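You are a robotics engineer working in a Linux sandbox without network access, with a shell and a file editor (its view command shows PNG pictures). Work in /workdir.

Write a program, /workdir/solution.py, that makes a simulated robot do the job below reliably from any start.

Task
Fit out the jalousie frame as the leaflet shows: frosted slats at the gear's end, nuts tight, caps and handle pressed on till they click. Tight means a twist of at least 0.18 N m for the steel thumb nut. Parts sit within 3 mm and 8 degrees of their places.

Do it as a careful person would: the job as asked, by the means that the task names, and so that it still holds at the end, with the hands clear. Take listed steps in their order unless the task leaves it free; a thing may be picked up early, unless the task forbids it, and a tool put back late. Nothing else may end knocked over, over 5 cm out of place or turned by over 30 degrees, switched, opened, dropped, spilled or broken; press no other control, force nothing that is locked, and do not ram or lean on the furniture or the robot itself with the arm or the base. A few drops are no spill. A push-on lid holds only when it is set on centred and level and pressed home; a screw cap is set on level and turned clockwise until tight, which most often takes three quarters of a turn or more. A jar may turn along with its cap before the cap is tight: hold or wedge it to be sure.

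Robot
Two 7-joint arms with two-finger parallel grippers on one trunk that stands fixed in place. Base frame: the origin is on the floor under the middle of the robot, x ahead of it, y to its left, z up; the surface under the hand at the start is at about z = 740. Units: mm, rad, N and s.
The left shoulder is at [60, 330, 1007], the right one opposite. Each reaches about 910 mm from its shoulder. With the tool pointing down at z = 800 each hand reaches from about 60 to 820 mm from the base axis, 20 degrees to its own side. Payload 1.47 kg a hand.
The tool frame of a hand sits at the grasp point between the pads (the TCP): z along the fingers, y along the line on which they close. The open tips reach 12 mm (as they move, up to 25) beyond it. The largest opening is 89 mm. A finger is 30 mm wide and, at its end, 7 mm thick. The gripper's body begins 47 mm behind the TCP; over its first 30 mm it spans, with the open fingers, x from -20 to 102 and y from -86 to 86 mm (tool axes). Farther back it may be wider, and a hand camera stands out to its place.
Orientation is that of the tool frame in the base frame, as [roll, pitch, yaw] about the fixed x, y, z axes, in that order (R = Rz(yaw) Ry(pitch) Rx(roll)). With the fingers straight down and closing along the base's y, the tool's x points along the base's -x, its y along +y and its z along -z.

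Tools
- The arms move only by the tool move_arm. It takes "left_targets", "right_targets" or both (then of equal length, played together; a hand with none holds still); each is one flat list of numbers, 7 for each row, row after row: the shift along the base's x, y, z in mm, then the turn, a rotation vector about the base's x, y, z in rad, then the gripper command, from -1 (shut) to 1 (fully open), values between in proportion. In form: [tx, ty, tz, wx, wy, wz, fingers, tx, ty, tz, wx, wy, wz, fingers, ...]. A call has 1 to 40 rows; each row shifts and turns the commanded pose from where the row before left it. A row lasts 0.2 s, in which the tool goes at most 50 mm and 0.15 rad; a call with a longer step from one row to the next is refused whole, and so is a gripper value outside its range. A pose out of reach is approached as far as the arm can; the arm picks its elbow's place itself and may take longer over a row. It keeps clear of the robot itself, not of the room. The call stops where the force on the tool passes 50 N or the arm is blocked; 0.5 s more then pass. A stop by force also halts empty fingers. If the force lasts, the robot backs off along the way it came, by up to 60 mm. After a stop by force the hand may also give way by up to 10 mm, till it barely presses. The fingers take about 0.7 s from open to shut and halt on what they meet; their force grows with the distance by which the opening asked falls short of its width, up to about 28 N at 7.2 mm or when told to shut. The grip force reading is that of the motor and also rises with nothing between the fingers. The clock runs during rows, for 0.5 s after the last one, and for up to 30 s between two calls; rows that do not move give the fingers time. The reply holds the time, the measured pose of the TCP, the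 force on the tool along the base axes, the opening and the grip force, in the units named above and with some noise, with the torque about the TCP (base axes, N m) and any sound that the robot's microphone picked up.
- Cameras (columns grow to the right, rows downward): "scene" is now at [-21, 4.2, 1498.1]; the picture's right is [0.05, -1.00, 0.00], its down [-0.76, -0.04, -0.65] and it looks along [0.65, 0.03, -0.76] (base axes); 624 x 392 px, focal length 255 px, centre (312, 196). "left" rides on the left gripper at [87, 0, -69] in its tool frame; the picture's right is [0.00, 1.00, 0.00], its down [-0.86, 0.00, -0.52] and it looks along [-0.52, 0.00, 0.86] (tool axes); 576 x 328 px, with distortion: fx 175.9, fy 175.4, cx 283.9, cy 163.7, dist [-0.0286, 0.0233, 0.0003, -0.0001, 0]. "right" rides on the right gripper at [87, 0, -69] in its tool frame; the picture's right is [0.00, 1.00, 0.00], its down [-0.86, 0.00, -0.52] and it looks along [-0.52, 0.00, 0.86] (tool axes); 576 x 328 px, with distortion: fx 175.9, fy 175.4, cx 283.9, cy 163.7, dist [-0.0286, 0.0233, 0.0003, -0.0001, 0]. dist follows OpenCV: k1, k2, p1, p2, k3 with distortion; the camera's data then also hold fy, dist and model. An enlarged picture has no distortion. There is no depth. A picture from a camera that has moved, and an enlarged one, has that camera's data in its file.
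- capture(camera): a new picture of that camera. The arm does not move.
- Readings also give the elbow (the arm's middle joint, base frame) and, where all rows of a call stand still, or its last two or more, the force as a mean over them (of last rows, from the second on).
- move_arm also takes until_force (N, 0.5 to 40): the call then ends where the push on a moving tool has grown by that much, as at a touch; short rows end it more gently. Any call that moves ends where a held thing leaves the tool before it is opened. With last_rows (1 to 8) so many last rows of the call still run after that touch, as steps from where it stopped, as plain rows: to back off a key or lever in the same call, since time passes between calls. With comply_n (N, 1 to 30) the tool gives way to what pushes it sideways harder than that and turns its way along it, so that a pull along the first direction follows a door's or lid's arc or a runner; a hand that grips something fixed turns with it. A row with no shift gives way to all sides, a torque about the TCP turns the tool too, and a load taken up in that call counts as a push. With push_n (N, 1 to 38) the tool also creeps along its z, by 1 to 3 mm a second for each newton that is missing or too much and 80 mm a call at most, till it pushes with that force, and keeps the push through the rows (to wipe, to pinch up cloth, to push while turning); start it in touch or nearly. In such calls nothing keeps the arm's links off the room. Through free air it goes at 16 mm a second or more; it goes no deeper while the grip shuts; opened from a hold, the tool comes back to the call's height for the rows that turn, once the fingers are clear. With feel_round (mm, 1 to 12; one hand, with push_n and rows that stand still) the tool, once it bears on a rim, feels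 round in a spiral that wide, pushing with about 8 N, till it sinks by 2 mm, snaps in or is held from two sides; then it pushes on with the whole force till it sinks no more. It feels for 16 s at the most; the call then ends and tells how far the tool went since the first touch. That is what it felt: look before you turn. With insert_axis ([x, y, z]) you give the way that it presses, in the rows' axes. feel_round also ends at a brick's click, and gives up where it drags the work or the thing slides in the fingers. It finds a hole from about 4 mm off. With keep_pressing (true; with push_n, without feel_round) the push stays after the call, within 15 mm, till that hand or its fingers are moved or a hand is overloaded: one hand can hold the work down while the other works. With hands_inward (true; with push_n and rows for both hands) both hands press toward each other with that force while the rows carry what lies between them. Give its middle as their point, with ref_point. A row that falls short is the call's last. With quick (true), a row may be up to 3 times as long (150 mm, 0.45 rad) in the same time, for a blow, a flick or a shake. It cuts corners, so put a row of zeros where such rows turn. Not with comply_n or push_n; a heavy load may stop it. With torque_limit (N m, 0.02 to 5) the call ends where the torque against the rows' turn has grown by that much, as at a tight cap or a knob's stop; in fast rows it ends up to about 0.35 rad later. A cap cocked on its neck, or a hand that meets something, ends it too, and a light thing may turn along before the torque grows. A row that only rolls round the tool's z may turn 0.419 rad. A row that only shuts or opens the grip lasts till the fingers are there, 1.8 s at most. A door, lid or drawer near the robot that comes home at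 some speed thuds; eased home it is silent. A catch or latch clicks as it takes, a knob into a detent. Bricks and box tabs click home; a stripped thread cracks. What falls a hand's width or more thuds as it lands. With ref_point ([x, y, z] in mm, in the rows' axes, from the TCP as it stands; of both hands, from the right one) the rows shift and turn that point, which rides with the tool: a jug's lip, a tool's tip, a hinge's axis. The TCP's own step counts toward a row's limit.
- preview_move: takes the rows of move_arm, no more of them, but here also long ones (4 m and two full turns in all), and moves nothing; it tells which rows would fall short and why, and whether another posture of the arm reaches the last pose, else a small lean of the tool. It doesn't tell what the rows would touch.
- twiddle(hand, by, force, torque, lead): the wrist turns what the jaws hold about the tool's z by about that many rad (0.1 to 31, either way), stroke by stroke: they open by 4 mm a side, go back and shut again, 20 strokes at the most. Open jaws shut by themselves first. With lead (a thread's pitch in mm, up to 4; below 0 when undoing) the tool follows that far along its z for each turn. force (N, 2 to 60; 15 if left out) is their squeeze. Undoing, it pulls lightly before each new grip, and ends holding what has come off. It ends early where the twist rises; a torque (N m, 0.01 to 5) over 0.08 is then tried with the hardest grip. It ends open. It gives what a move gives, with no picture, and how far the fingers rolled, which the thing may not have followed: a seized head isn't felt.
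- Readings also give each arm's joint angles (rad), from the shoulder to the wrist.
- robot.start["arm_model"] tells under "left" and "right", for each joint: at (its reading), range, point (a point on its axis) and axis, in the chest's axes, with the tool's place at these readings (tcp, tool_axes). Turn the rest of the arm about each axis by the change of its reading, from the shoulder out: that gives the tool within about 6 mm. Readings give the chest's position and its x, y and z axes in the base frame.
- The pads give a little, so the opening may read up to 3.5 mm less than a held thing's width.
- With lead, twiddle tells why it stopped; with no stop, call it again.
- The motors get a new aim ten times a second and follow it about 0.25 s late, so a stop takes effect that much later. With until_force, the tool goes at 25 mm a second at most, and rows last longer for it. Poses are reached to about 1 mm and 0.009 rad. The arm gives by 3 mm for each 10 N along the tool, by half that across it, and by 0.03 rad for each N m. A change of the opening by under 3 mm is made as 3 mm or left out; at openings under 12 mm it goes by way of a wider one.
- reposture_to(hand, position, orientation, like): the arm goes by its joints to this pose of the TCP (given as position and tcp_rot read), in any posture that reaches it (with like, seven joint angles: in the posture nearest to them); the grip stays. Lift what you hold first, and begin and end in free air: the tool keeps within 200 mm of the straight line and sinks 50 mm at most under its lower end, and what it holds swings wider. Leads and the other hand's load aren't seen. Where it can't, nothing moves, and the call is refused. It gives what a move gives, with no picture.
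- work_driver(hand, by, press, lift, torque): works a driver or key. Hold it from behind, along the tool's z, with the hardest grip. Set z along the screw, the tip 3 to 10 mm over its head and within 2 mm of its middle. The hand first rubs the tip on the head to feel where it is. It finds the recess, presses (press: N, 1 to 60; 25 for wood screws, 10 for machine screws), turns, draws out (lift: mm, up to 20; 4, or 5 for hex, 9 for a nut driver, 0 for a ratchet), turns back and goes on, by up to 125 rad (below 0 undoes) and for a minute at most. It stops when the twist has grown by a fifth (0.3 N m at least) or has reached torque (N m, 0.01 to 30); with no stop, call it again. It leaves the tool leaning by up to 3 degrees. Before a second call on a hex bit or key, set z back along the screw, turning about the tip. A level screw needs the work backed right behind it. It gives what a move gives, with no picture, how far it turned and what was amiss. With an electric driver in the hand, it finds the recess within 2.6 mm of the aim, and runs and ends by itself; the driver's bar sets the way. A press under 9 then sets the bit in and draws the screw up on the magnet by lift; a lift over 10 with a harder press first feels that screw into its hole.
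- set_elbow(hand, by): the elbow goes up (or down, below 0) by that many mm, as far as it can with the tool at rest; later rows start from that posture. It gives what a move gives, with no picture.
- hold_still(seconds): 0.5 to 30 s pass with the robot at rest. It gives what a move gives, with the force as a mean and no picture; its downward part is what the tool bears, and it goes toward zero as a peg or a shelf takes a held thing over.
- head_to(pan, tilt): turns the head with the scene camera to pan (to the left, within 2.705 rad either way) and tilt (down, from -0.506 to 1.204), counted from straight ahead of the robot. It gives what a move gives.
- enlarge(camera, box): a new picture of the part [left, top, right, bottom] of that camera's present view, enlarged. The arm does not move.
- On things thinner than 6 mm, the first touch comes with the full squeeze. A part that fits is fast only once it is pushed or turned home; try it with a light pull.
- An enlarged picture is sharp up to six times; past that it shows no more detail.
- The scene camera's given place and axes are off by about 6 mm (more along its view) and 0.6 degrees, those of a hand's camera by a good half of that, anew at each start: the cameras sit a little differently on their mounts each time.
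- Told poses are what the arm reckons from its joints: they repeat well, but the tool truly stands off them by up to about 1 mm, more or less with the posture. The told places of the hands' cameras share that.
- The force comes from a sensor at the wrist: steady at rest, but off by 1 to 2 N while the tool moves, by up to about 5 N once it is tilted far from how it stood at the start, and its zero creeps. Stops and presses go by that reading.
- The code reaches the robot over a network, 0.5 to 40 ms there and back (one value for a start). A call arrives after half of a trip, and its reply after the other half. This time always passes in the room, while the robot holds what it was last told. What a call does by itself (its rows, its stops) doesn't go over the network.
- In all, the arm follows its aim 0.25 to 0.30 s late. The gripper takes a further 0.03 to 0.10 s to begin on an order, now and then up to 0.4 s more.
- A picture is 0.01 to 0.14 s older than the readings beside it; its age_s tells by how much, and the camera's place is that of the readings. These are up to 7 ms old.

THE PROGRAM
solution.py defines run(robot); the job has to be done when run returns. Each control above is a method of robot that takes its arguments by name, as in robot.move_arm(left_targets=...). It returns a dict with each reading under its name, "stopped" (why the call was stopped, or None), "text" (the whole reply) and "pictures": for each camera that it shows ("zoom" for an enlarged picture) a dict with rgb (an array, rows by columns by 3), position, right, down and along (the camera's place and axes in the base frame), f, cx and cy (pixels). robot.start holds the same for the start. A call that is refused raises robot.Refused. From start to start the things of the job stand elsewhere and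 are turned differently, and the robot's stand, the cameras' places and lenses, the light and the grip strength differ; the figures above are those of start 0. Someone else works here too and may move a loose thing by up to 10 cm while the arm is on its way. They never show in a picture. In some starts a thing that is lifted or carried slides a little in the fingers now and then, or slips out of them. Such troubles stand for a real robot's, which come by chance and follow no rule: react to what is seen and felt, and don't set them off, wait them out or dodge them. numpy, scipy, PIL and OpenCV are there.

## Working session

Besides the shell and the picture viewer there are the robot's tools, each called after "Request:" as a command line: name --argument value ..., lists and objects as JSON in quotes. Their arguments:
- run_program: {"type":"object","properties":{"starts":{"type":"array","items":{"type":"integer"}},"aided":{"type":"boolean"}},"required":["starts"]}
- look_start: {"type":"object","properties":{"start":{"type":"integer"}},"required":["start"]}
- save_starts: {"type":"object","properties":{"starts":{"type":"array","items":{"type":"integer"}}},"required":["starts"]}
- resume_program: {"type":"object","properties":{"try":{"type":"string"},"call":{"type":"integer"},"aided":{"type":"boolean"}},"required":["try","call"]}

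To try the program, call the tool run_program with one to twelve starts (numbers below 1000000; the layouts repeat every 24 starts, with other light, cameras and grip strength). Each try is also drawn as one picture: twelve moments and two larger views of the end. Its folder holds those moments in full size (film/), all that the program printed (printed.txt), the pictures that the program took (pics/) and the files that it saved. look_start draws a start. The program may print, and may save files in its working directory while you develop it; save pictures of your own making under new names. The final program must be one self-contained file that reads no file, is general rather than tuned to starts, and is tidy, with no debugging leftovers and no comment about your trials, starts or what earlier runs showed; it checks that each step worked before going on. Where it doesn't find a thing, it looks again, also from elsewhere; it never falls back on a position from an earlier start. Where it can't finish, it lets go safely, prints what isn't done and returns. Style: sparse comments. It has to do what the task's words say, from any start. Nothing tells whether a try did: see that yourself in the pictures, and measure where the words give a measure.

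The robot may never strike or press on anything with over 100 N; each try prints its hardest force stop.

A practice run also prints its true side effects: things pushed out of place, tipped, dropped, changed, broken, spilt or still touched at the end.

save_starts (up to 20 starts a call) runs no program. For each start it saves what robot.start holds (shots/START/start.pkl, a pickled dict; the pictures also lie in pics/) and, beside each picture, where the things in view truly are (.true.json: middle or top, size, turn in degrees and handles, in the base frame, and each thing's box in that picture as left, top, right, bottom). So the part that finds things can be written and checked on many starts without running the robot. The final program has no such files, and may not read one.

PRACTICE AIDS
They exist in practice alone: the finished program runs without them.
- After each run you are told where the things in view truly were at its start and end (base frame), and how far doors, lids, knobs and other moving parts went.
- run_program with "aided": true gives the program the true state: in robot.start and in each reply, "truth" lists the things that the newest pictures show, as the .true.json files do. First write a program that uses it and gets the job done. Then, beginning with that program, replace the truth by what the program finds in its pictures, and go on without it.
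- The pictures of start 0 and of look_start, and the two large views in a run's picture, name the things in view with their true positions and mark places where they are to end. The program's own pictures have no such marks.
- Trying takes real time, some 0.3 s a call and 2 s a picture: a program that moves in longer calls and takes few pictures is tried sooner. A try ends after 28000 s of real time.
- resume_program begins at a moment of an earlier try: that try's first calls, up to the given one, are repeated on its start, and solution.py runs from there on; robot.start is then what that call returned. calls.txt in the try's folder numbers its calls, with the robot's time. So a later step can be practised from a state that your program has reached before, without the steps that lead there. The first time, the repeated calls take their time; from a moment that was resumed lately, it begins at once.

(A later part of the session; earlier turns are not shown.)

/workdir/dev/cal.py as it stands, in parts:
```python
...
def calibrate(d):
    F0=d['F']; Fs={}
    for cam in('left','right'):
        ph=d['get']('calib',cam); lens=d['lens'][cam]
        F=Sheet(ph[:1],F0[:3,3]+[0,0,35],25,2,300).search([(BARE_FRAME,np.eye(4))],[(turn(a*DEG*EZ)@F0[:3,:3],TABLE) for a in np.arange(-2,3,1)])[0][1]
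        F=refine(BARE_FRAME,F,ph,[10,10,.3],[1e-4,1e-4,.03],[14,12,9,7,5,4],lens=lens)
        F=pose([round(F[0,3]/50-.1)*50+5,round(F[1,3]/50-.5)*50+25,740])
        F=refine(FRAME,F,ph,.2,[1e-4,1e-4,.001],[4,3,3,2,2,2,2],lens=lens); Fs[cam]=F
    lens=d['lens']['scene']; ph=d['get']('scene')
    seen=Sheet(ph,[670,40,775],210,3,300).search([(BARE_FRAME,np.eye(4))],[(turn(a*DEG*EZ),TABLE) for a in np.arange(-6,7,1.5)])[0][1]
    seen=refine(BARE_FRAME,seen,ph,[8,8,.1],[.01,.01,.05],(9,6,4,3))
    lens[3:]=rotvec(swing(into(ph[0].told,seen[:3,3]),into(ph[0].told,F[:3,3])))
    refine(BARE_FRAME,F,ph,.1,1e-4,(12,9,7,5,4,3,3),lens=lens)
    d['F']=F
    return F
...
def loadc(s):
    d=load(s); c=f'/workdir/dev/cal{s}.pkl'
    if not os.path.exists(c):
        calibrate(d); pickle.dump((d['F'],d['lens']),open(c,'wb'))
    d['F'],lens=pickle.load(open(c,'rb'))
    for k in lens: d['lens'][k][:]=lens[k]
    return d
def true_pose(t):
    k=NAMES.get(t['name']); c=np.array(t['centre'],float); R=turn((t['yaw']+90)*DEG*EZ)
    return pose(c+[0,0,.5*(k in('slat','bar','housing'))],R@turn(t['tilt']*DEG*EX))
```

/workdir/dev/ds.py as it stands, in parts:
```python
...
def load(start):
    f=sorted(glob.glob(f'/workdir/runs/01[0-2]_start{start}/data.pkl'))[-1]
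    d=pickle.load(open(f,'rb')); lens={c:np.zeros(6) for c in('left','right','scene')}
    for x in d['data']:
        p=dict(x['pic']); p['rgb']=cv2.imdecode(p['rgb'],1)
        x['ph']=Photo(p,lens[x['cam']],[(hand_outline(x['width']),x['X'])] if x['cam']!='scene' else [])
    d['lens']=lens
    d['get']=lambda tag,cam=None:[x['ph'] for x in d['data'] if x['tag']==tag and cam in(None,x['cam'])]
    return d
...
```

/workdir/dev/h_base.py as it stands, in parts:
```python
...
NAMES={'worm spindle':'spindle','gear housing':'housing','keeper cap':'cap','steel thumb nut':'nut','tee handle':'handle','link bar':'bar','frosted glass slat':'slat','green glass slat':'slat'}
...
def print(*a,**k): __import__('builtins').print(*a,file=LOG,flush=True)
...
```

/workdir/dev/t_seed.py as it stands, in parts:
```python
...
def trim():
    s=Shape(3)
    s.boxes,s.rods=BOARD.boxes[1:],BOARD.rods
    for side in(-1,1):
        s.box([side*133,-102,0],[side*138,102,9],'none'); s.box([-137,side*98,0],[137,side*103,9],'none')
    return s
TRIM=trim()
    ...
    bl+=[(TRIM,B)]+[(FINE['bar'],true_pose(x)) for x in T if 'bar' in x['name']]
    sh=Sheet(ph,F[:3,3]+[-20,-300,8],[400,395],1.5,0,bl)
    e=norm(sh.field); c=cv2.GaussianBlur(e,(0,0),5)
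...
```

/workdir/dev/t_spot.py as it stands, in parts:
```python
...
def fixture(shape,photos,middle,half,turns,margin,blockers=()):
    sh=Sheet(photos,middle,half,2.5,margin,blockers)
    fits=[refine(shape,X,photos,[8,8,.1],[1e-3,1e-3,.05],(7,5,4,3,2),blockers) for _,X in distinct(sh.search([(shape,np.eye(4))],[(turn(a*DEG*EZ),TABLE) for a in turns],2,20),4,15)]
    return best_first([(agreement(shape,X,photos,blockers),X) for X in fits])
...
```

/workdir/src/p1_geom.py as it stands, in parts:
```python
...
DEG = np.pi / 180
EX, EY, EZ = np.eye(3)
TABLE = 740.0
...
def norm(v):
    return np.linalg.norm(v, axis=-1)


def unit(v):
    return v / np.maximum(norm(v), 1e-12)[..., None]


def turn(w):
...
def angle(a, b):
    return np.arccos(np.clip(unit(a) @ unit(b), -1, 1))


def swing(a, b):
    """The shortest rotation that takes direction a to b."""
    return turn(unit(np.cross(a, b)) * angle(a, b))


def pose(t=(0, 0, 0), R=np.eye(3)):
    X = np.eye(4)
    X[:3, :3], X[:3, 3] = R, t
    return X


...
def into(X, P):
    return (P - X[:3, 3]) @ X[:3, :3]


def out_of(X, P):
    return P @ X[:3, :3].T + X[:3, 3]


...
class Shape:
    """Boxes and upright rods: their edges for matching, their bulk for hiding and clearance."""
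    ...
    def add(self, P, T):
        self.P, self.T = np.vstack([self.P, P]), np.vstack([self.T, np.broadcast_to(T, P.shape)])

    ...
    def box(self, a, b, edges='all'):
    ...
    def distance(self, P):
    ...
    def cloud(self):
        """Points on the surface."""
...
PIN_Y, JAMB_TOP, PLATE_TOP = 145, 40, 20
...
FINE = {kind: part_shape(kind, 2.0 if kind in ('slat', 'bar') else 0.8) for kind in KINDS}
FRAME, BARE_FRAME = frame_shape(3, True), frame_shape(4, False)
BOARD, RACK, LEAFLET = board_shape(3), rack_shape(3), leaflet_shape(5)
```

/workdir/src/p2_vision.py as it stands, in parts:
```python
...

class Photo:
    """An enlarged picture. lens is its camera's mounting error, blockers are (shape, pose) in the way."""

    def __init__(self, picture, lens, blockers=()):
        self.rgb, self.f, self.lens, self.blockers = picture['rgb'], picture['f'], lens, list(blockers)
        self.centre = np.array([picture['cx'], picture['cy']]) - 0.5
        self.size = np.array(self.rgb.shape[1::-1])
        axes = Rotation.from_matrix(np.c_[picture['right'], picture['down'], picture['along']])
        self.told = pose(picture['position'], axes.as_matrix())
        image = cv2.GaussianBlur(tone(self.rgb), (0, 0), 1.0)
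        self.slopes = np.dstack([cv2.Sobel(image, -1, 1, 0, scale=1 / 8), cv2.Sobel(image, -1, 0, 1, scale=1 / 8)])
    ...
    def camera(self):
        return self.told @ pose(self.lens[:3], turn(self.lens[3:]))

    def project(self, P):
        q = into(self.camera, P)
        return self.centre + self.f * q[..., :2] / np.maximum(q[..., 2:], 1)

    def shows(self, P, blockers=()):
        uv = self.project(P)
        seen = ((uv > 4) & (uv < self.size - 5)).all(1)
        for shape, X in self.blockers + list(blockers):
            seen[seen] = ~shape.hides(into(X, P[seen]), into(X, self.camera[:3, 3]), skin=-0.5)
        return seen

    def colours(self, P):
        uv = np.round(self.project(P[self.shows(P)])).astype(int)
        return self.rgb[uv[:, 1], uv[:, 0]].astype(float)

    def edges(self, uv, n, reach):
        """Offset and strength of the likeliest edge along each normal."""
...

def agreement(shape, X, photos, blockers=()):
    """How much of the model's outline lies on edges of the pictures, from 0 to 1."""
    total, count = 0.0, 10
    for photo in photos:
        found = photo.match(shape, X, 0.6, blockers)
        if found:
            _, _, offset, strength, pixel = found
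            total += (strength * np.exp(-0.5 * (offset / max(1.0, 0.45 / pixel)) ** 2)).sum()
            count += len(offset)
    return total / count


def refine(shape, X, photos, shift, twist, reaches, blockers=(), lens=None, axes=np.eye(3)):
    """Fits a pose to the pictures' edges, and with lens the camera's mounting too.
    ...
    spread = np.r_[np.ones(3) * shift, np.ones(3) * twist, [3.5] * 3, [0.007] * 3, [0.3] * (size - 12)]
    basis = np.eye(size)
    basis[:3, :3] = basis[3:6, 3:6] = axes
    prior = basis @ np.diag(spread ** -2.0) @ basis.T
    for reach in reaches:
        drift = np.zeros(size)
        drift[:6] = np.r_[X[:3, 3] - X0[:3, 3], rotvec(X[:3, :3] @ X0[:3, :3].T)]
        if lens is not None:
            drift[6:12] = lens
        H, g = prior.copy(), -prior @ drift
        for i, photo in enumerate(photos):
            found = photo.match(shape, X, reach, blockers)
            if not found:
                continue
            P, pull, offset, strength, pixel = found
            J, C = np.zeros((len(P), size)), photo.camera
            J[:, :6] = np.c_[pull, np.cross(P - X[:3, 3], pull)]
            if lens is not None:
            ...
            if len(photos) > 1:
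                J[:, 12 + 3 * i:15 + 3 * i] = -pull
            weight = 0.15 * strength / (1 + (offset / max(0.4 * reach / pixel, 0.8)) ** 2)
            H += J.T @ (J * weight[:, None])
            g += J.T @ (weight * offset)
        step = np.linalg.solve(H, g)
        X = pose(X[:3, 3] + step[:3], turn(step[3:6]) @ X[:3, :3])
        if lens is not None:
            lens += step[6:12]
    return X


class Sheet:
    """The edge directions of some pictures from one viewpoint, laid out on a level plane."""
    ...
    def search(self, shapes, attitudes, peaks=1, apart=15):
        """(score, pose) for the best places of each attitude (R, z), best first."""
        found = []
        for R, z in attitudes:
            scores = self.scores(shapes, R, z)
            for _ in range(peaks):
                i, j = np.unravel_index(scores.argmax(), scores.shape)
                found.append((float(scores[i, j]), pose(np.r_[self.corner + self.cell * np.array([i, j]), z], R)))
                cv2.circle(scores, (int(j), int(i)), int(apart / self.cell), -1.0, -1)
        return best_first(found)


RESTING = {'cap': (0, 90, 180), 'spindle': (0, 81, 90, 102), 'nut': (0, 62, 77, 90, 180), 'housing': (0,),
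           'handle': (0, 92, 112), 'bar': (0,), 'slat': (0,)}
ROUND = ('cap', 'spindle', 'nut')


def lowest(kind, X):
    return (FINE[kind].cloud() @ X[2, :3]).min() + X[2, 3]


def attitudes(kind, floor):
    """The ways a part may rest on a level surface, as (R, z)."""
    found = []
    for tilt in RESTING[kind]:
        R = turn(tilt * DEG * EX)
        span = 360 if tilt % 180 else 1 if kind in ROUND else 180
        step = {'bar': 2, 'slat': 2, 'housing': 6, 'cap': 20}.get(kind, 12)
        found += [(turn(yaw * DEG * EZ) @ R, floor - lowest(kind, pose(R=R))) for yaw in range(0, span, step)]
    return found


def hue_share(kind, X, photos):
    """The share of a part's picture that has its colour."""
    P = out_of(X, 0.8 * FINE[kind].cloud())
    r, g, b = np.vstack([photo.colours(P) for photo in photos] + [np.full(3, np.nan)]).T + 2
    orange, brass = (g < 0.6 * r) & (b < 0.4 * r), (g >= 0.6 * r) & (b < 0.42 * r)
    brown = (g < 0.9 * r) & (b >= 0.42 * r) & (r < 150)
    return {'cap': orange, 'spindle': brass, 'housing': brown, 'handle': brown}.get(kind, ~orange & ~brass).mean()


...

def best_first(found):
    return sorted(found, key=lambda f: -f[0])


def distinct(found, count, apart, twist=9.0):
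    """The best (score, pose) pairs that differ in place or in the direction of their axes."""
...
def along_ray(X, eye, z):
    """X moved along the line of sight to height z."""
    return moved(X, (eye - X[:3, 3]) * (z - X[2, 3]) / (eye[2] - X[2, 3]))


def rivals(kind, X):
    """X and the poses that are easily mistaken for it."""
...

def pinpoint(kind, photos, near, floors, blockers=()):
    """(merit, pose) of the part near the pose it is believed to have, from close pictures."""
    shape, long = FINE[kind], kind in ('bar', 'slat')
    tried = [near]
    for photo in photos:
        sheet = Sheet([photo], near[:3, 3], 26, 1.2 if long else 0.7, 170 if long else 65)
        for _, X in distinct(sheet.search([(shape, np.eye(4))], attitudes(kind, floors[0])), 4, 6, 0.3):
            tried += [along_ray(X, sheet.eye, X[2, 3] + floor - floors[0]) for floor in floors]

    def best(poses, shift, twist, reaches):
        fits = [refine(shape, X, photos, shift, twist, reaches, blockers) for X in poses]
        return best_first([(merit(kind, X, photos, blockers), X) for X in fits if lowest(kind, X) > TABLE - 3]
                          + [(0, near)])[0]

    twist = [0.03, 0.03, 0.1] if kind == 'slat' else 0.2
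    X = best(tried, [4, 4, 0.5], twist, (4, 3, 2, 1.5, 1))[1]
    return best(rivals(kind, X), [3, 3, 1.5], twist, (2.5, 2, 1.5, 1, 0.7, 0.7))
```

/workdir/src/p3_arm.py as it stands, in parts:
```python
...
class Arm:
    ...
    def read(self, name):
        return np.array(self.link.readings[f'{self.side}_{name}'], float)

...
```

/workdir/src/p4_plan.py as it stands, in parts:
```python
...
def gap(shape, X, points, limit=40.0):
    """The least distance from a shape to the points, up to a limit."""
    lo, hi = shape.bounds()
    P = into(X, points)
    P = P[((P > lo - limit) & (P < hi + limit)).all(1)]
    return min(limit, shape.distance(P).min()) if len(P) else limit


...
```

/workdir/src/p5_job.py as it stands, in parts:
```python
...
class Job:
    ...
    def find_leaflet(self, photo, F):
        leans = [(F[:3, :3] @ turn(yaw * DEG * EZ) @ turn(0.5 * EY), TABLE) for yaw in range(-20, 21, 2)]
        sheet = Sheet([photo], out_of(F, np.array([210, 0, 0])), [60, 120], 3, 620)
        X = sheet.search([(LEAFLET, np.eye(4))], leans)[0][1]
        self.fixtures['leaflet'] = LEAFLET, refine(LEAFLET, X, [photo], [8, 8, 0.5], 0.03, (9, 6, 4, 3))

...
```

```bash
cd /workdir; python3 - <<'E'
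p='/workdir/src/p2_vision.py'; s=open(p).read()
def rep(a,b,n=1):
    global s
    assert s.count(a)>=1,a
    s=s.replace(a,b)
rep('''class Photo:
    """An enlarged picture. lens is its camera's mounting error, blockers are (shape, pose) in the way."""
''','''class Lens:
    """What is learnt about a camera: its mounting error and the colour that it gives to grey steel."""

    def __init__(self):
        self.error, self.grey = np.zeros(6), np.ones(3)

    def balance(self, photos, frame):
        jambs = np.array([[x, y, JAMB_TOP] for x in range(-130, 131, 10) for y in (-153, -135, 135, 153)])
        self.grey = self.grey * np.median(colours(out_of(frame, jambs), photos), 0)


class Photo:
    """An enlarged picture. Blockers are (shape, pose) of things in the way."""
''')
rep("pose(self.lens[:3], turn(self.lens[3:]))","pose(self.lens.error[:3], turn(self.lens.error[3:]))")
rep('''    def colours(self, P):
        uv = np.round(self.project(P[self.shows(P)])).astype(int)
        return self.rgb[uv[:, 1], uv[:, 0]].astype(float)

''','')
rep('''def agreement(''','''def colours(P, photos, blockers=()):
    found = [np.ones(3)]
    for photo in photos:
        u, v = np.round(photo.project(P[photo.shows(P, blockers)])).astype(int).T
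        found.append((photo.rgb[v, u] + 2.0) / photo.lens.grey)
    return np.vstack(found)


def agreement(''')
rep("drift[6:12] = lens\n","drift[6:12] = lens.error\n")
rep("lens += step[6:12]","lens.error += step[6:12]")
i=s.index('def hue_share'); j=s.index('def best_first')
s=s[:i]+'''def hues(kind, rgb):
    """Which of the colours a kind of part may have."""
    g, b = (rgb[:, 1:] / rgb[:, :1]).T
    brown = (g < 0.89) & (b > 0.5)
    return {'cap': (b < 0.5) & (g - b < 0.36) & (g < 0.7), 'spindle': (b < 0.5) & (g - b > 0.33), 'housing': brown,
            'handle': brown, 'bar': b > 0.85, 'nut': b > 0.8, 'slat': b > 0}[kind]


def merit(kind, X, photos, blockers=()):
    """How well a part at X agrees with the pictures in outline and colour."""
    share = hues(kind, colours(out_of(X, 0.8 * FINE[kind].cloud()), photos, blockers)).mean()
    return agreement(FINE[kind], X, photos, blockers) * min(1, 0.1 + 1.8 * share)


'''+s[j:]
rep('''        return best_first(found)

''','''        return best_first(found)

    def clutter(self):
        """(strength, place) where edges of several directions meet, strongest first."""
        blur = lambda image: cv2.GaussianBlur(image, (0, 0), 7 / self.cell)
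        field = self.field * (norm(self.field) > 0.3)[..., None]
        busy, found = blur(norm(field)) - norm(blur(field)), []
        while busy.max() > 0.06:
            i, j = np.unravel_index(busy.argmax(), busy.shape)
            place = self.corner + self.cell * (np.array([i, j]) - self.margin)
            found.append((float(busy[i, j]), np.r_[place, self.middle[2]]))
            cv2.circle(busy, (int(j), int(i)), int(22 / self.cell), 0.0, -1)
        return found

''')
open(p,'w').write(s)
for f in('ds','cal'):
    p=f'/workdir/dev/{f}.py'; s=open(p).read()
    if f=='ds': rep("lens={c:np.zeros(6) for","lens={c:Lens() for")
    else:
        rep("lens[3:]=","lens.error[3:]=")
        rep("pickle.dump((d['F'],d['lens']),","pickle.dump((d['F'],{k:v.error for k,v in d['lens'].items()}),")
        rep("for k in lens: d['lens'][k][:]=lens[k]","for k in lens:\n        d['lens'][k].error[:]=lens[k]; d['lens'][k].balance(d['get']('scene') if k=='scene' else d['get']('calib',k),d['F'])")
    open(p,'w').write(s)
E
cd dev; python3 - <<'E'
s=open('t_seed.py').read()
i=s.index('    sh=Sheet('); 
s=s[:i]+'''    sh=Sheet(ph,F[:3,3]+[-20,-300,0],[400,395],1.5,0,bl)
    out=[]; seen=set()
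    for v,P in sh.clutter():
        P=along_ray(pose(P),sh.eye,TABLE+14)[:2,3]
        e=min(((norm(P-x['centre'][:2]),NAMES[x['name']],i) for i,x in enumerate(T) if x['name'] in NAMES))
        if e[0]<22 and e[2] not in seen: seen.add(e[2]); out.append('%.2f:%s%.0f'%(v,e[1][:2].upper(),e[0]))
        elif e[0]>45: out.append('%.2f!(%.0f,%.0f)'%(v,*(P-F[:2,3])))
        else: out.append('%.2f~'%v)
    print(s,*out,'MISSING',[NAMES[x['name']] for i,x in enumerate(T) if NAMES.get(x['name']) not in(None,'slat','bar') and i not in seen])
'''
s=s.replace("""    for side in(-1,1):
        s.box([side*133,-102,0],[side*138,102,9],'none'); s.box([-137,side*98,0],[137,side*103,9],'none')
""","""    for u,v in itertools.product((-1,1),(-1,1)): s.box([u*128,v*93,0],[u*138,v*103,9],'none')
""").replace("BOARD.boxes[1:],BOARD.rods","BOARD.boxes[1:],BOARD.rods[:]")
open('t_seed.py','w').write(s)
E
OMP_NUM_THREADS=1 python3 t_seed.py 0 1 2 3 4 5 6 7 8 9 10 11
```

```text
0 0.36:CA5 0.36:CA11 0.35~ 0.34:CA14 0.33~ 0.32~ 0.32:CA7 0.26~ 0.26~ 0.25:HA17 0.24:HO19 0.23:SP14 0.23~ 0.22~ 0.21~ 0.19:NU14 0.18~ 0.17~ 0.16~ 0.16~ 0.15:NU10 0.14!(168,-196) 0.14~ 0.13!(-154,-259) 0.13~ 0.12~ 0.12!(121,-512) 0.12~ 0.12!(86,-290) 0.11!(-144,-434) 0.11~ 0.11!(153,-169) 0.11~ 0.11~ 0.11!(-92,-427) 0.10~ 0.09~ 0.09!(-112,-294) 0.09!(-14,-172) 0.08~ 0.08!(-134,-263) 0.08~ 0.07~ 0.07!(-129,-308) 0.07~ 0.07~ 0.06~ 0.06!(87,-269) 0.06!(86,-238) 0.06~ 0.06~ MISSING []
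1 0.35:CA8 0.32:CA10 0.31:HA3 0.31:CA7 0.29~ 0.29~ 0.29:CA8 0.28~ 0.28~ 0.28~ 0.27~ 0.27~ 0.25:HO12 0.24~ 0.20:NU6 0.19~ 0.17~ 0.16!(-280,-466) 0.15~ 0.14~ 0.14~ 0.13!(-101,-280) 0.11!(-99,-455) 0.11!(-45,-454) 0.11~ 0.10~ 0.10~ 0.09!(142,-330) 0.09:SP12 0.08:NU18 0.08!(-15,-174) 0.08~ 0.07~ 0.06~ 0.06~ MISSING []
2 0.34:HO22 0.34:HA18 0.33:CA9 0.31:CA8 0.29:CA10 0.29:CA8 0.27~ 0.27~ 0.27~ 0.26~ 0.25~ 0.25~ 0.24!(108,-427) 0.22~ 0.22~ 0.17~ 0.17:SP13 0.15!(146,-310) 0.14!(-100,-279) 0.14:NU19 0.14!(196,-408) 0.14!(-79,-284) 0.13~ 0.12!(-15,-173) 0.11!(146,-362) 0.10~ 0.10~ 0.10~ 0.10~ 0.09~ 0.09~ 0.09~ 0.08:NU8 0.07~ 0.06!(-13,-321) 0.06!(99,-408) MISSING []
3 0.33:CA7 0.31:HA18 0.31:CA9 0.30:HO16 0.30:CA14 0.30:CA10 0.30~ 0.30~ 0.28~ 0.26~ 0.26~ 0.25~ 0.24:NU8 0.22~ 0.20~ 0.20~ 0.19~ 0.19!(-63,-278) 0.18~ 0.17~ 0.14~ 0.13!(149,-580) 0.13:SP14 0.12:NU19 0.12~ 0.12!(-65,-453) 0.12~ 0.12~ 0.12~ 0.11~ 0.11!(8,-319) 0.11!(-84,-273) 0.10!(97,-359) 0.10~ 0.10~ 0.09~ 0.09~ 0.08!(-16,-178) 0.08~ 0.08!(165,-312) 0.08~ 0.07~ 0.07~ 0.07!(127,-306) 0.07~ 0.07~ 0.07~ 0.07!(164,-260) 0.07!(105,-198) 0.06~ 0.06~ 0.06!(92,93) MISSING []
4 0.34:CA6 0.33:CA17 0.32:SP10 0.32:CA7 0.30~ 0.30:CA6 0.29~ 0.28~ 0.28~ 0.27~ 0.26~ 0.24~ 0.23:HA9 0.22~ 0.21~ 0.20:HO18 0.18~ 0.18!(254,-328) 0.16~ 0.16~ 0.15~ 0.14~ 0.14!(-100,-455) 0.13!(-98,-276) 0.12!(143,-363) 0.11:NU6 0.11~ 0.11!(143,-309) 0.10:NU11 0.10~ 0.09~ 0.08~ 0.08~ 0.08~ 0.07~ 0.06!(115,-450) 0.06~ MISSING []
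5 0.35:CA13 0.33~ 0.32:CA6 0.32:CA15 0.30~ 0.27:CA6 0.26~ 0.25:NU20 0.25~ 0.24:HO7 0.24:HA11 0.22~ 0.21~ 0.21~ 0.20~ 0.19:NU5 0.18~ 0.18~ 0.15~ 0.12!(17,-193) 0.12!(-88,-296) 0.12!(-16,-172) 0.12~ 0.12~ 0.12~ 0.11!(-85,-473) 0.11:SP13 0.08!(-67,-303) 0.08~ 0.07~ 0.07!(153,-325) 0.07~ 0.06!(155,-346) MISSING []
6 0.34:CA8 0.27:CA7 0.24:CA10 0.24~ 0.24:NU11 0.24~ 0.24:NU11 0.23:HA9 0.22~ 0.21:CA9 0.21:HO17 0.21~ 0.21~ 0.20~ 0.17!(142,-495) 0.17~ 0.15~ 0.14!(147,-363) 0.14~ 0.14~ 0.12!(-81,-283) 0.11~ 0.09:SP6 0.09~ 0.08~ 0.08~ 0.07~ 0.07~ 0.07~ 0.06~ 0.06!(74,-369) MISSING []
7 0.38:HA12 0.37~ 0.35:SP14 0.33:CA7 0.32:CA8 0.32:CA13 0.30~ 0.30:CA6 0.28~ 0.28~ 0.26~ 0.26~ 0.25:HO15 0.22~ 0.20~ 0.19!(227,-286) 0.19~ 0.17~ 0.17~ 0.15~ 0.13~ 0.12~ 0.11:NU12 0.11!(-98,-455) 0.10!(145,-330) 0.10!(-15,-172) 0.09~ 0.09!(50,-450) 0.09~ 0.08:NU9 0.08~ 0.08!(-44,-450) 0.07~ 0.07~ 0.07!(161,-169) 0.07!(-19,-450) 0.07~ 0.07~ 0.06~ 0.06!(142,-308) 0.06~ MISSING []
8 0.34~ 0.30:CA6 0.28:CA7 0.27:HA5 0.27:CA8 0.26~ 0.26~ 0.25:CA6 0.25~ 0.24:HO10 0.24~ 0.21~ 0.21~ 0.19!(-76,-284) 0.19:NU6 0.18!(2,-174) 0.18!(-100,-278) 0.17:NU19 0.16~ 0.16!(-98,-455) 0.16:SP13 0.14~ 0.12~ 0.11!(-15,-321) 0.11~ 0.11~ 0.09~ 0.09~ 0.09!(91,-91) 0.09~ 0.08!(-19,-171) 0.08!(71,-322) 0.08~ 0.07!(-50,-319) 0.07~ 0.06!(165,-165) 0.06!(190,-203) 0.06~ 0.06!(-44,-452) MISSING []
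9 0.35:CA6 0.35~ 0.32:CA7 0.32:CA9 0.31:CA16 0.30~ 0.29!(49,-399) 0.27~ 0.27~ 0.25:HO16 0.25~ 0.24~ 0.23~ 0.22~ 0.20:NU3 0.20:HA11 0.17~ 0.17~ 0.16~ 0.14:NU12 0.14~ 0.13~ 0.13!(143,-328) 0.12:SP13 0.12~ 0.11!(145,-365) 0.11!(145,-307) 0.11~ 0.11~ 0.11!(-98,-278) 0.10~ 0.10~ 0.09!(-78,-282) 0.09!(-14,-325) 0.09~ 0.08!(48,-419) 0.08!(279,-324) 0.08~ 0.07~ 0.07~ 0.07!(-75,-328) 0.07!(-13,93) 0.07!(-100,-455) 0.07!(48,93) 0.07~ 0.06!(-50,-319) 0.06~ 0.06!(149,-409) 0.06!(49,-453) MISSING []
10 0.35:CA7 0.35~ 0.32:CA7 0.31:CA15 0.30~ 0.28:CA6 0.28~ 0.27:HA19 0.27~ 0.24~ 0.20:HO8 0.17~ 0.17:SP10 0.16~ 0.15~ 0.14:NU18 0.13!(-6,-223) 0.13!(156,-176) 0.12!(-14,-174) 0.12~ 0.12:NU17 0.10!(142,-482) 0.10~ 0.08~ 0.08!(-73,-476) 0.08!(-76,-299) 0.08~ 0.08~ 0.08~ 0.07~ MISSING []
11 0.33~ 0.28:CA6 0.28:CA14 0.27:CA5 0.26:CA7 0.25~ 0.25~ 0.22:HA19 0.21~ 0.21!(6,-523) 0.20~ 0.19:HO16 0.17~ 0.15~ 0.14!(-106,-272) 0.14~ 0.13!(-87,-450) 0.12~ 0.12:NU11 0.11!(-14,-174) 0.10!(-85,-277) 0.10~ 0.09~ 0.09~ 0.07:SP9 0.06~ MISSING ['nut']
```

```bash
cd /workdir; python3 - <<'E'
p='/workdir/src/p2_vision.py'; s=open(p).read()
def rep(a,b,n=1):
    global s
    assert s.count(a)>=1,a
    s=s.replace(a,b)
i=s.index('RESTING = '); j=s.index('ROUND = ')
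s=s[:i]+'''# The tilts at which parts come to rest, and how far they have rolled then.
RESTING = {'cap': [(0, 0), (90, 0), (180, 0)], 'spindle': [(0, 0), (81, 0), (90, 0), (102, 0)],
           'nut': [(0, 0), (62, 0), (76, 0), (90, 0), (180, 0)], 'handle': [(0, 0), (92, 10), (92, -10), (112, 0)],
           'housing': [(0, 0)], 'bar': [(0, 0)], 'slat': [(0, 0)]}
'''+s[j:]
i=s.index('def attitudes'); j=s.index('def hues')
s=s[:i]+'''def laid(kind, place, R, floor):
    return pose(np.r_[place[:2], floor - lowest(kind, pose(R=R))], R)


def tilted(tilt, roll=0):
    return turn(tilt * DEG * EX) @ turn(roll * DEG * EZ)


@functools.lru_cache(None)
def attitudes(kind, floor):
    """The ways a part may rest on a level surface, as (R, z)."""
    found = []
    for tilt, roll in RESTING[kind]:
        R = tilted(tilt, roll)
        span = 360 if tilt % 180 else 1 if kind in ROUND else 180
        step = {'bar': 2, 'slat': 2, 'housing': 6, 'cap': 20}.get(kind, 12)
        found += [(turn(yaw * DEG * EZ) @ R, floor - lowest(kind, pose(R=R))) for yaw in range(0, span, step)]
    return found


def settled(kind, X, floors):
    """X put into the resting pose that it nearly has, if there is one."""
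    up = X[2, :3]
    for (tilt, roll), floor in itertools.product(RESTING[kind], floors):
        ups = [tilted(tilt, roll + 180)[2], tilted(tilt, roll)[2]]
        if kind in ROUND:
            ups = [np.r_[unit(up[:2]) * np.sin(tilt * DEG), np.cos(tilt * DEG)]]
        true_up = min(ups, key=lambda u: angle(u, up))
        Y = laid(kind, X[:3, 3], X[:3, :3] @ swing(true_up, up), floor)
        if angle(true_up, up) < 5 * DEG and abs(Y[2, 3] - X[2, 3]) < 3:
            return Y
    return X


'''+s[j:]
i=s.index('def pinpoint')
s=s[:i]+'''def pinpoint(kind, photos, near, floors, blockers=(), within=26):
    """(merit, pose) of a part near the pose that it is believed to have."""
    shape, long = FINE[kind], kind in ('bar', 'slat')
    tried = [near]
    for photo in photos:
        cell = max(1.2 if long else 0.7, 1.2 * norm(photo.camera[:3, 3] - near[:3, 3]) / photo.f)
        sheet = Sheet([photo], near[:3, 3], within, cell, 170 if long else 65)
        for _, X in distinct(sheet.search([(shape, np.eye(4))], attitudes(kind, floors[0]), 2), 6, 6, 0.3):
            tried += [along_ray(X, sheet.eye, X[2, 3] + floor - floors[0]) for floor in floors]

    def best(poses, shift, twist, reaches):
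        fits = [refine(shape, X, photos, shift, twist, reaches, blockers) for X in poses]
        return best_first([(merit(kind, X, photos, blockers), X) for X in fits if lowest(kind, X) > TABLE - 3]
                          + [(0, near)])[0]

    twist, depth = [0.03, 0.03, 0.1] if long else 0.2, 1.5 if len(photos) > 1 else 0.3
    X = best(tried, [4, 4, 0.5], twist, (4, 3, 2, 1.5, 1))[1]
    score, X = best(rivals(kind, X), [3, 3, depth], twist, (2.5, 2, 1.5, 1, 0.7, 0.7))
    rest = best([settled(kind, X, floors)], [1, 1, 0.01], [1e-4, 1e-4, 0.05], (1.5, 1, 0.7))
    return rest if rest[0] > 0.8 * score else (score, X)
'''
open(p,'w').write(s)
E
cd dev; cat > t_inv.py <<'E'
from cal import *
from t_spot import fixture
def trim():
    s=Shape(3)
    s.boxes,s.rods=BOARD.boxes[1:],BOARD.rods[:]
    for u,v in itertools.product((-1,1),(-1,1)): s.box([u*128,v*93,0],[u*138,v*103,9],'none')
    return s
TRIM=trim()
COUNTS={'cap':4,'spindle':1,'housing':1,'nut':2,'handle':1}
for s in map(int,sys.argv[1:]):
    d=loadc(s); F=d['F']; T=d['truth']; t=time.time(); ph=d['get']('scene_tile')
    job=type('J',(),{})(); job.fixtures={}; Job.find_leaflet(job,d['get']('scene')[0],F)
    bl=[(FRAME,F),job.fixtures['leaflet']]
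    B=fixture(BOARD,ph,F[:3,3]+[0,-400,9],[230,190],range(-44,45,2),200,bl)[0][1]
    bars=[(FINE['bar'],true_pose(x)) for x in T if 'bar' in x['name']]
    sh=Sheet(ph,F[:3,3]+[-20,-300,0],[400,395],1.5,0,bl+[(TRIM,B)]+bars)
    found=[]; n=0
    for v,P in sh.clutter():
        ray=np.array([along_ray(pose(P),sh.eye,TABLE+z)[:3,3] for z in range(0,60,4)])
        if any(sc>.48 and gap(FINE[k],X,ray)<12 for sc,k,X in found): continue
        if all(sum(sc>.48 and k==kk for sc,k,X in found)>=c for kk,c in COUNTS.items()): break
        p=[min(ph,key=lambda p:np.abs(p.project(P)/p.size-.5).max())]; near=ray[3]
        floor=TABLE+9*(BOARD.distance(into(B,near[None])*[1,1,0])[0]<1)
        c=colours(near+np.mgrid[-20:21:2,-20:21:2,0:1].reshape(3,-1).T,p,bl+bars)
        g=[]
        for k in COUNTS:
            if hues(k,c).mean()>.03 and sum(sc>.48 and k==kk for sc,kk,X in found)<COUNTS[k]:
                n+=1; sc,X=pinpoint(k,p,pose(near),(floor,),bl+bars,45 if k=='housing' else 32); g.append((sc,k,X))
        kept=[]
        for f in best_first(found+g):
            if f[0]>.25 and all(gap(FINE[k],X,out_of(f[2],.7*FINE[f[1]].cloud()))>0 for _,k,X in kept): kept.append(f)
        found=kept
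    print(s,n,'%.0fs'%(time.time()-t))
    for k in COUNTS:
        Tk=[x for x in T if NAMES.get(x['name'])==k]; o=[]
        for sc,_,X in [f for f in found if f[1]==k][:COUNTS[k]+2]:
            e=[norm(np.array(x['centre'])-X[:3,3]) for x in Tk]
            o.append('%.2f%s'%(sc,'*%.0f(t%.0f/%d)'%(min(e),angle(X[:3,2],EZ)/DEG,Tk[np.argmin(e)]['tilt']) if e and min(e)<25 else '(%.0f,%.0f)'%tuple(X[:2,3])))
        print('  ',k,len(Tk),*o,flush=True)
E
export OMP_NUM_THREADS=1; (python3 t_inv.py 0 1 2 3 4 5 > /tmp/a.txt 2>&1 &  python3 t_inv.py 6 7 8 9 10 11 > /tmp/b.txt 2>&1; wait); cat /tmp/a.txt /tmp/b.txt
```

```text
0 40 17s
   cap 4 0.67*1(t0/0) 0.64*1(t0/0) 0.64*1(t0/0) 0.63*1(t0/0)
   spindle 1 0.59*1(t0/0)
   housing 1 0.58*6(t9/8)
   nut 2 0.62*1(t0/0) 0.61*1(t76/77)
   handle 1 0.52*1(t107/112) 0.44(547,-156) 0.41(609,-155)
1 18 8s
   cap 4 0.69*1(t0/0) 0.68*2(t0/0) 0.67*1(t0/0) 0.66*1(t0/0)
   spindle 1 0.63*2(t0/0)
   housing 1 0.60*3(t0/0)
   nut 2 0.59*1(t0/0) 0.48*4(t62/76) 0.37(827,-418)
   handle 1 0.74*5(t95/112) 0.35(574,-381)
2 14 7s
   cap 4 0.68*2(t0/0) 0.67*1(t0/0) 0.67*2(t0/0) 0.66*0(t180/0)
   spindle 1 0.64*1(t0/0)
   housing 1 0.55*2(t0/0)
   nut 2 0.51*3(t76/76) 0.49*2(t69/76) 0.36(560,-336)
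   handle 1 0.55*3(t112/112)
3 17 9s
   cap 4 0.69*0(t0/0) 0.69*1(t0/0) 0.69*1(t0/0) 0.67*1(t0/0)
   spindle 1 0.60*1(t0/0)
   housing 1 0.67*1(t0/0)
   nut 2 0.62*1(t76/76) 0.49(611,-301) 0.45(616,-368) 0.39(734,-454)
   handle 1 0.62*1(t92/93) 0.27(527,-420)
4 32 16s
   cap 4 0.66*0(t0/0) 0.66*0(t0/0) 0.65*0(t0/0) 0.65*0(t0/0)
   spindle 1 0.41*14(t81/81)
   housing 1 0.62*1(t0/0)
   nut 2 0.60*0(t0/0) 0.57*2(t81/76)
   handle 1 0.49*5(t105/112) 0.32(568,-281)
5 44 22s
   cap 4 0.69*0(t0/0) 0.68*1(t0/0) 0.66*0(t0/0) 0.64*1(t0/0)
   spindle 1 0.45*2(t90/90)
   housing 1 0.58*1(t0/0)
   nut 2 0.56*1(t76/76) 0.49*1(t76/76) 0.35(802,-382) 0.34(727,-383)
   handle 1 0.46*1(t92/92) 0.34(580,-198)
6 39 18s
   cap 4 0.69*1(t0/0) 0.64*1(t0/0) 0.64*1(t0/0) 0.62*1(t0/0)
   spindle 1 0.41*1(t90/90)
   housing 1 0.63*2(t0/0)
   nut 2 0.60*2(t81/80) 0.53*5(t56/76) 0.45(596,-431)
   handle 1 0.41*5(t92/112) 0.33(531,-386) 0.32(568,-230)
7 22 11s
   cap 4 0.70*0(t0/0) 0.68*1(t0/0) 0.66*1(t0/0) 0.65*1(t0/0)
   spindle 1 0.41*13(t81/81)
   housing 1 0.64*1(t0/0)
   nut 2 0.62*1(t0/0) 0.48*1(t76/76) 0.39(600,-200)
   handle 1 0.51*2(t98/112)
8 22 13s
   cap 4 0.73*0(t0/0) 0.71*1(t0/0) 0.66*0(t0/0) 0.66*1(t0/0)
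   spindle 1 0.66*0(t0/0)
   housing 1 0.60*1(t0/0)
   nut 2 0.67(877,-116) 0.51*6(t62/77) 0.42(589,-380) 0.39(595,-220)
   handle 1 0.60*0(t112/112)
9 41 20s
   cap 4 0.68*1(t0/0) 0.67*1(t0/0) 0.65*1(t0/0) 0.65*1(t0/0)
   spindle 1 0.56*0(t0/0)
   housing 1 0.66*1(t0/0)
   nut 2 0.67*1(t76/76) 0.62*1(t0/0) 0.40(582,-467) 0.33(697,-397)
   handle 1 0.43*1(t118/112) 0.39(900,-330) 0.35(690,-507)
10 22 11s
   cap 4 0.68*2(t0/0) 0.65*3(t0/0) 0.64*3(t0/0) 0.63*3(t0/0)
   spindle 1 0.63*3(t0/0)
   housing 1 0.57*1(t0/0)
   nut 2 0.83(783,-125) 0.62*3(t0/0) 0.43(655,-452) 0.34(622,-369)
   handle 1 0.70*3(t0/0)
11 25 13s
   cap 4 0.64*1(t0/0) 0.63*0(t0/0) 0.63*1(t0/0) 0.62*1(t0/0)
   spindle 1 0.56*2(t0/0)
   housing 1 0.61*1(t0/0)
   nut 2 0.56*1(t0/0) 0.55*1(t0/0) 0.42(594,-360) 0.42(563,-376)
   handle 1 0.54*1(t116/115)
```

```bash
cd /workdir/runs; sed -n '/===== housing/,/===== handle/p' 017_start17/log.txt | cut -c1-420; ls 017_start17; grep -n -i -E "slip|left the|leaves|thud" 01[67]*/log.txt | cut -c1-300; sed -n 1,12p 017_start17/calls.txt | cut -c1-200; wc -l 016*/calls.txt
```

```text
[ 312.9] ===== housing -85.0 -200.0 cpu 27
[ 320.5] examine housing 0.56 [ 882.7  -360.45  754.09] 0.06866328408532679
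[ 320.5] plan housing right final cost 3.1 leans 35/35 w 34 slack 18/11 [ 0.    0.   16.52] [0. 0. 6.] [562.94 -29.7  793.13] [ 0.5   0.29 -0.82]
[ 327.2] hover 0.6 [-0.5  -0.18 -0.13] [-0.15 -0.1   0.03]
[ 334.6] grip 34.4 34 [-0.1  -0.02  0.12] [ 1.1 -0.3  0. ]
[ 342.2] held 0.6 [  2.01   1.27 -15.59] -0.0 33.7
[ 347.8] down 0 [-0.68  0.43 -0.  ] [ 0.21 -0.26 18.48] [-0.7 -0.6  0.2] 33.7
[ 349.5] down 1 [-0.68  0.43 -0.  ] [-0.16 -0.66 12.48] [0.3 0.2 0.1] 7.9
[ 366.7] down 2 [-0.68  0.43 -0.  ] [-0.54 -1.66 10.32] [0.9 0.9 6.3] 7.6
[ 368.6] down 3 [-0.68  0.43 -0.  ] [-0.05 -0.75  9.98] [ 0.2 -0.5  0. ] 7.6
[ 385.7] down 4 [-0.68  0.43 -0.  ] [-0.61 -1.33  8.19] [ 1.1 -2.   7.8] 7.6
[ 390.2] held 0.52 [  2.98   0.37 -10.48] 9.1 7.6
[ 397.9] down 0 [-0.33  0.32 -0.  ] [ 0.25 -0.22 -2.15] [ 0.2 -0.5 -0.5] 7.6
[ 402.7] check 0.69 [ 0.1   0.42 -1.29] [ 0.29 -0.08 -0.02]
[ 402.7] ===== handle -85.0 -200.0 cpu 32
calls.txt
film
film.png
log.txt
pics
printed.txt
solution.py
1 3.7 s reposture_to
2 7.1 s reposture_to
3 8.2 s hold_still
4 8.2 s enlarge
5 12.0 s reposture_to
6 13.0 s hold_still
7 13.0 s enlarge
8 17.5 s reposture_to
9 18.5 s hold_still
10 18.5 s enlarge
11 25.1 s reposture_to
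12 26.1 s hold_still
  546 016_start0/calls.txt
  634 016_start1/calls.txt
  770 016_start4/calls.txt
  689 016_start5/calls.txt
 2639 total
```

```bash
cd /workdir/runs; python3 - <<'E'
import glob,re,collections
R=collections.defaultdict(list)
for f in glob.glob('01[67]*/log.txt'):
    k=None
    for l in open(f):
        m=re.search(r'examine (\w+) ([\d.]+)',l)
        if m: k,e=m.group(1),float(m.group(2))
        for w in('hover','held','check'):
            m=re.search(w+r' ([\d.]+)',l)
            if m and k: R[w,k].append(round(float(m.group(1))/(e if w=='hover' else 1),2))
for k in sorted(R): print(k,sorted(R[k])[:9],len(R[k]),sorted(R[k])[len(R[k])//2])
E
sed -n 1,40p 016_start0/log.txt | cut -c1-200
```

```text
('check', 'bar') [0.33, 0.52, 0.54, 0.54, 0.54, 0.54, 0.56, 0.58, 0.61] 11 0.54
('check', 'cap') [0.0, 0.0, 0.68, 0.72, 0.73, 0.73, 0.73, 0.75, 0.75] 26 0.78
('check', 'handle') [0.01, 0.04, 0.65, 0.66] 4 0.65
('check', 'housing') [0.6, 0.62, 0.63, 0.67, 0.69, 0.69] 6 0.67
('check', 'nut') [0.63, 0.66, 0.68, 0.69, 0.69, 0.74, 0.75, 0.76] 8 0.69
('check', 'slat') [0.57, 0.6, 0.64, 0.66, 0.77, 0.8, 0.81, 0.89, 0.89] 15 0.89
('check', 'spindle') [0.67, 0.72, 0.72, 0.74, 0.77, 0.77] 6 0.74
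('held', 'bar') [0.51, 0.54, 0.57, 0.59, 0.6, 0.62, 0.64, 0.66, 0.66] 16 0.66
('held', 'cap') [0.63, 0.66, 0.66, 0.68, 0.68, 0.68, 0.68, 0.69, 0.69] 34 0.72
('held', 'handle') [0.53, 0.61, 0.62, 0.62, 0.63, 0.64, 0.65, 0.66, 0.67] 18 0.68
('held', 'housing') [0.52, 0.57, 0.6, 0.62, 0.67, 0.68, 0.71, 0.71] 8 0.67
('held', 'nut') [0.64, 0.66, 0.67, 0.68, 0.68, 0.69, 0.72, 0.72, 0.73] 15 0.72
('held', 'slat') [0.59, 0.69, 0.69, 0.72, 0.72, 0.75, 0.78, 0.84, 0.85] 15 0.84
('held', 'spindle') [0.49, 0.55, 0.6, 0.61, 0.61, 0.61, 0.61, 0.63, 0.65] 12 0.61
('hover', 'bar') [0.9, 0.93, 0.94, 0.95, 0.95, 0.96, 0.96, 0.97, 0.98] 15 0.97
('hover', 'cap') [0.01, 0.84, 0.86, 0.88, 0.88, 0.88, 0.9, 0.9, 0.9] 35 0.94
('hover', 'handle') [0.84, 0.86, 0.87, 0.88, 0.91, 0.94, 0.95, 0.96, 0.97] 18 0.97
('hover', 'housing') [0.19, 0.94, 0.94, 0.98, 0.99, 1.02, 1.04, 1.07] 8 0.99
('hover', 'nut') [0.87, 0.9, 0.92, 0.93, 0.93, 0.96, 0.97, 0.98, 0.99] 15 0.98
('hover', 'slat') [0.72, 0.76, 0.83, 0.86, 0.94, 0.99, 1.01, 1.03, 1.03] 15 1.03
('hover', 'spindle') [0.8, 0.86, 0.89, 0.98, 0.98, 1.01, 1.04, 1.05, 1.08] 12 1.04
[  66.7] frames [653.68  74.31 739.85] [654.49  75.22 739.92] [ 0.81 -4.72 -5.69 -0.    0.   -0.  ] [ 2.13  1.04 -1.93  0.   -0.   -0.  ] [ 0.72 -1.16 -4.35  0.   -0.   -0.01] [832.42  85.96 739.99]
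[  66.7] ===== slat -90 0 cpu 4
[  78.9] examine slat 0.91 [621.17 418.01 789.54] 0.07150882800400657
[  78.9] plan slat left final cost 0.6 lean 5 picklean 5 w 5 open 23 [ 2.27 -0.   36.62] [563.68  74.3  791.15] [0. 0. 1.]
[  83.9] hover 0.9 [ 0.23  0.14 -0.  ] [0. 0. 0.]
[  91.1] grip 4.8 5 [0.28 0.31 0.18] [0.8 0.3 0.1]
[ 101.5] held 0.88 [-0.41 -0.    0.14] 0.1 4.8
[ 110.0] down 0 [ 0.18 -0.25  0.  ] [0.2  0.63 0.43] [ 0.6  0.9 -2.4] 4.8
[ 114.9] check 0.89 [-0.03 -0.05  0.26] [-0.03 -0.26  0.1 ]
[ 114.9] ===== slat -30 0 cpu 6
[ 123.4] examine slat 0.9 [720.88 415.48 789.54] 0.09701531050087384
[ 123.4] plan slat left final cost 0.6 lean 0 picklean 0 w 5 open 23 [-0.    0.   36.71] [623.68  74.31 791.15] [0. 0. 1.]
[ 130.1] hover 0.91 [ 0.17 -0.    0.  ] [-0.01  0.   -0.04]
[ 138.2] grip 4.8 5 [ 0.25  0.72 -0.95] [ 0.8 -0.1  0. ]
[ 147.3] held 0.86 [-0.5  -0.   -0.05] -0.1 4.8
[ 155.8] down 0 [-0.11 -0.33  0.  ] [0.18 0.85 0.44] [ 1.   1.1 -2.4] 5.2
[ 160.6] check 0.89 [-0.03 -0.03  0.32] [-0.   -0.32  0.02]
[ 160.6] ===== slat 30 0 cpu 7
[ 170.1] examine slat 0.73 [571.24 419.14 789.41] 0.7693267081351756
[ 170.1] plan slat left final cost 0.5 lean 5 picklean 5 w 5 open 23 [ 2.27  0.   36.62] [683.68  74.32 791.15] [0. 0. 1.]
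[ 175.0] hover 0.75 [-0.33  0.16 -0.01] [ 0.   -0.    0.14]
[ 182.2] grip 5.2 5 [ 0.17 -0.12 -0.28] [0.9 0.4 0.2]
[ 191.3] held 0.75 [-0.63  0.   -0.55] -1.5 4.8
[ 199.8] down 0 [ 0.01 -0.31  0.  ] [-0.07  1.28  1.79] [ 1.   1.8 -1.6] 4.8
[ 204.6] check 0.77 [-0.04  0.   -0.03] [ 0.06 -0.38  0.12]
[ 204.6] ===== slat 90 0 cpu 8
[ 214.1] examine slat 0.36 [672.47 416.55 789.46] 0.9532349492461537
[ 214.1] TROUBLE the slat is not where it was
[ 214.1] ===== bar 0 -145 cpu 9
[ 225.5] examine bar 0.85 [ 624.76 -187.27  760.77] 0.9136991344829124
[ 225.5] plan bar right final cost 0.3 lean 0 picklean 0 w 18 open 36 [-0.   0.  22.1] [654.43 -69.78 784.42] [ 0. -0.  1.]
[ 232.1] hover 0.79 [ 0.   -0.02  0.02] [ 0.   -0.01 -0.05]
[ 237.9] grip 18.0 18 [-0.36 -0.11  0.21] [ 0.1 -0.3  0. ]
[ 247.0] held 0.62 [ 0.13 -0.03 -0.28] -0.1 18.0
[ 252.1] down 0 [ 0.18 -0.26  0.  ] [ 0.5   0.02 -0.01] [-0.5 -0.2  1.2] 18.0
[ 257.7] check 0.62 [ 0.01  0.03 -0.12] [-0.03  0.01  0.01]
[ 257.7] ===== bar 0 145 cpu 11
[ 267.1] examine bar 0.85 [ 628.62 -239.05  760.77] 0.8770118382391029
[ 267.1] plan bar right stage cost 0.3 lean 0 picklean 0 w 18 open 36 [ 0.   0.  22.1] [380.   60.  744.5] [0. 0. 1.]
[ 273.5] hover 0.8 [0.11 0.04 0.01] [ 0.   -0.02 -0.06]
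```

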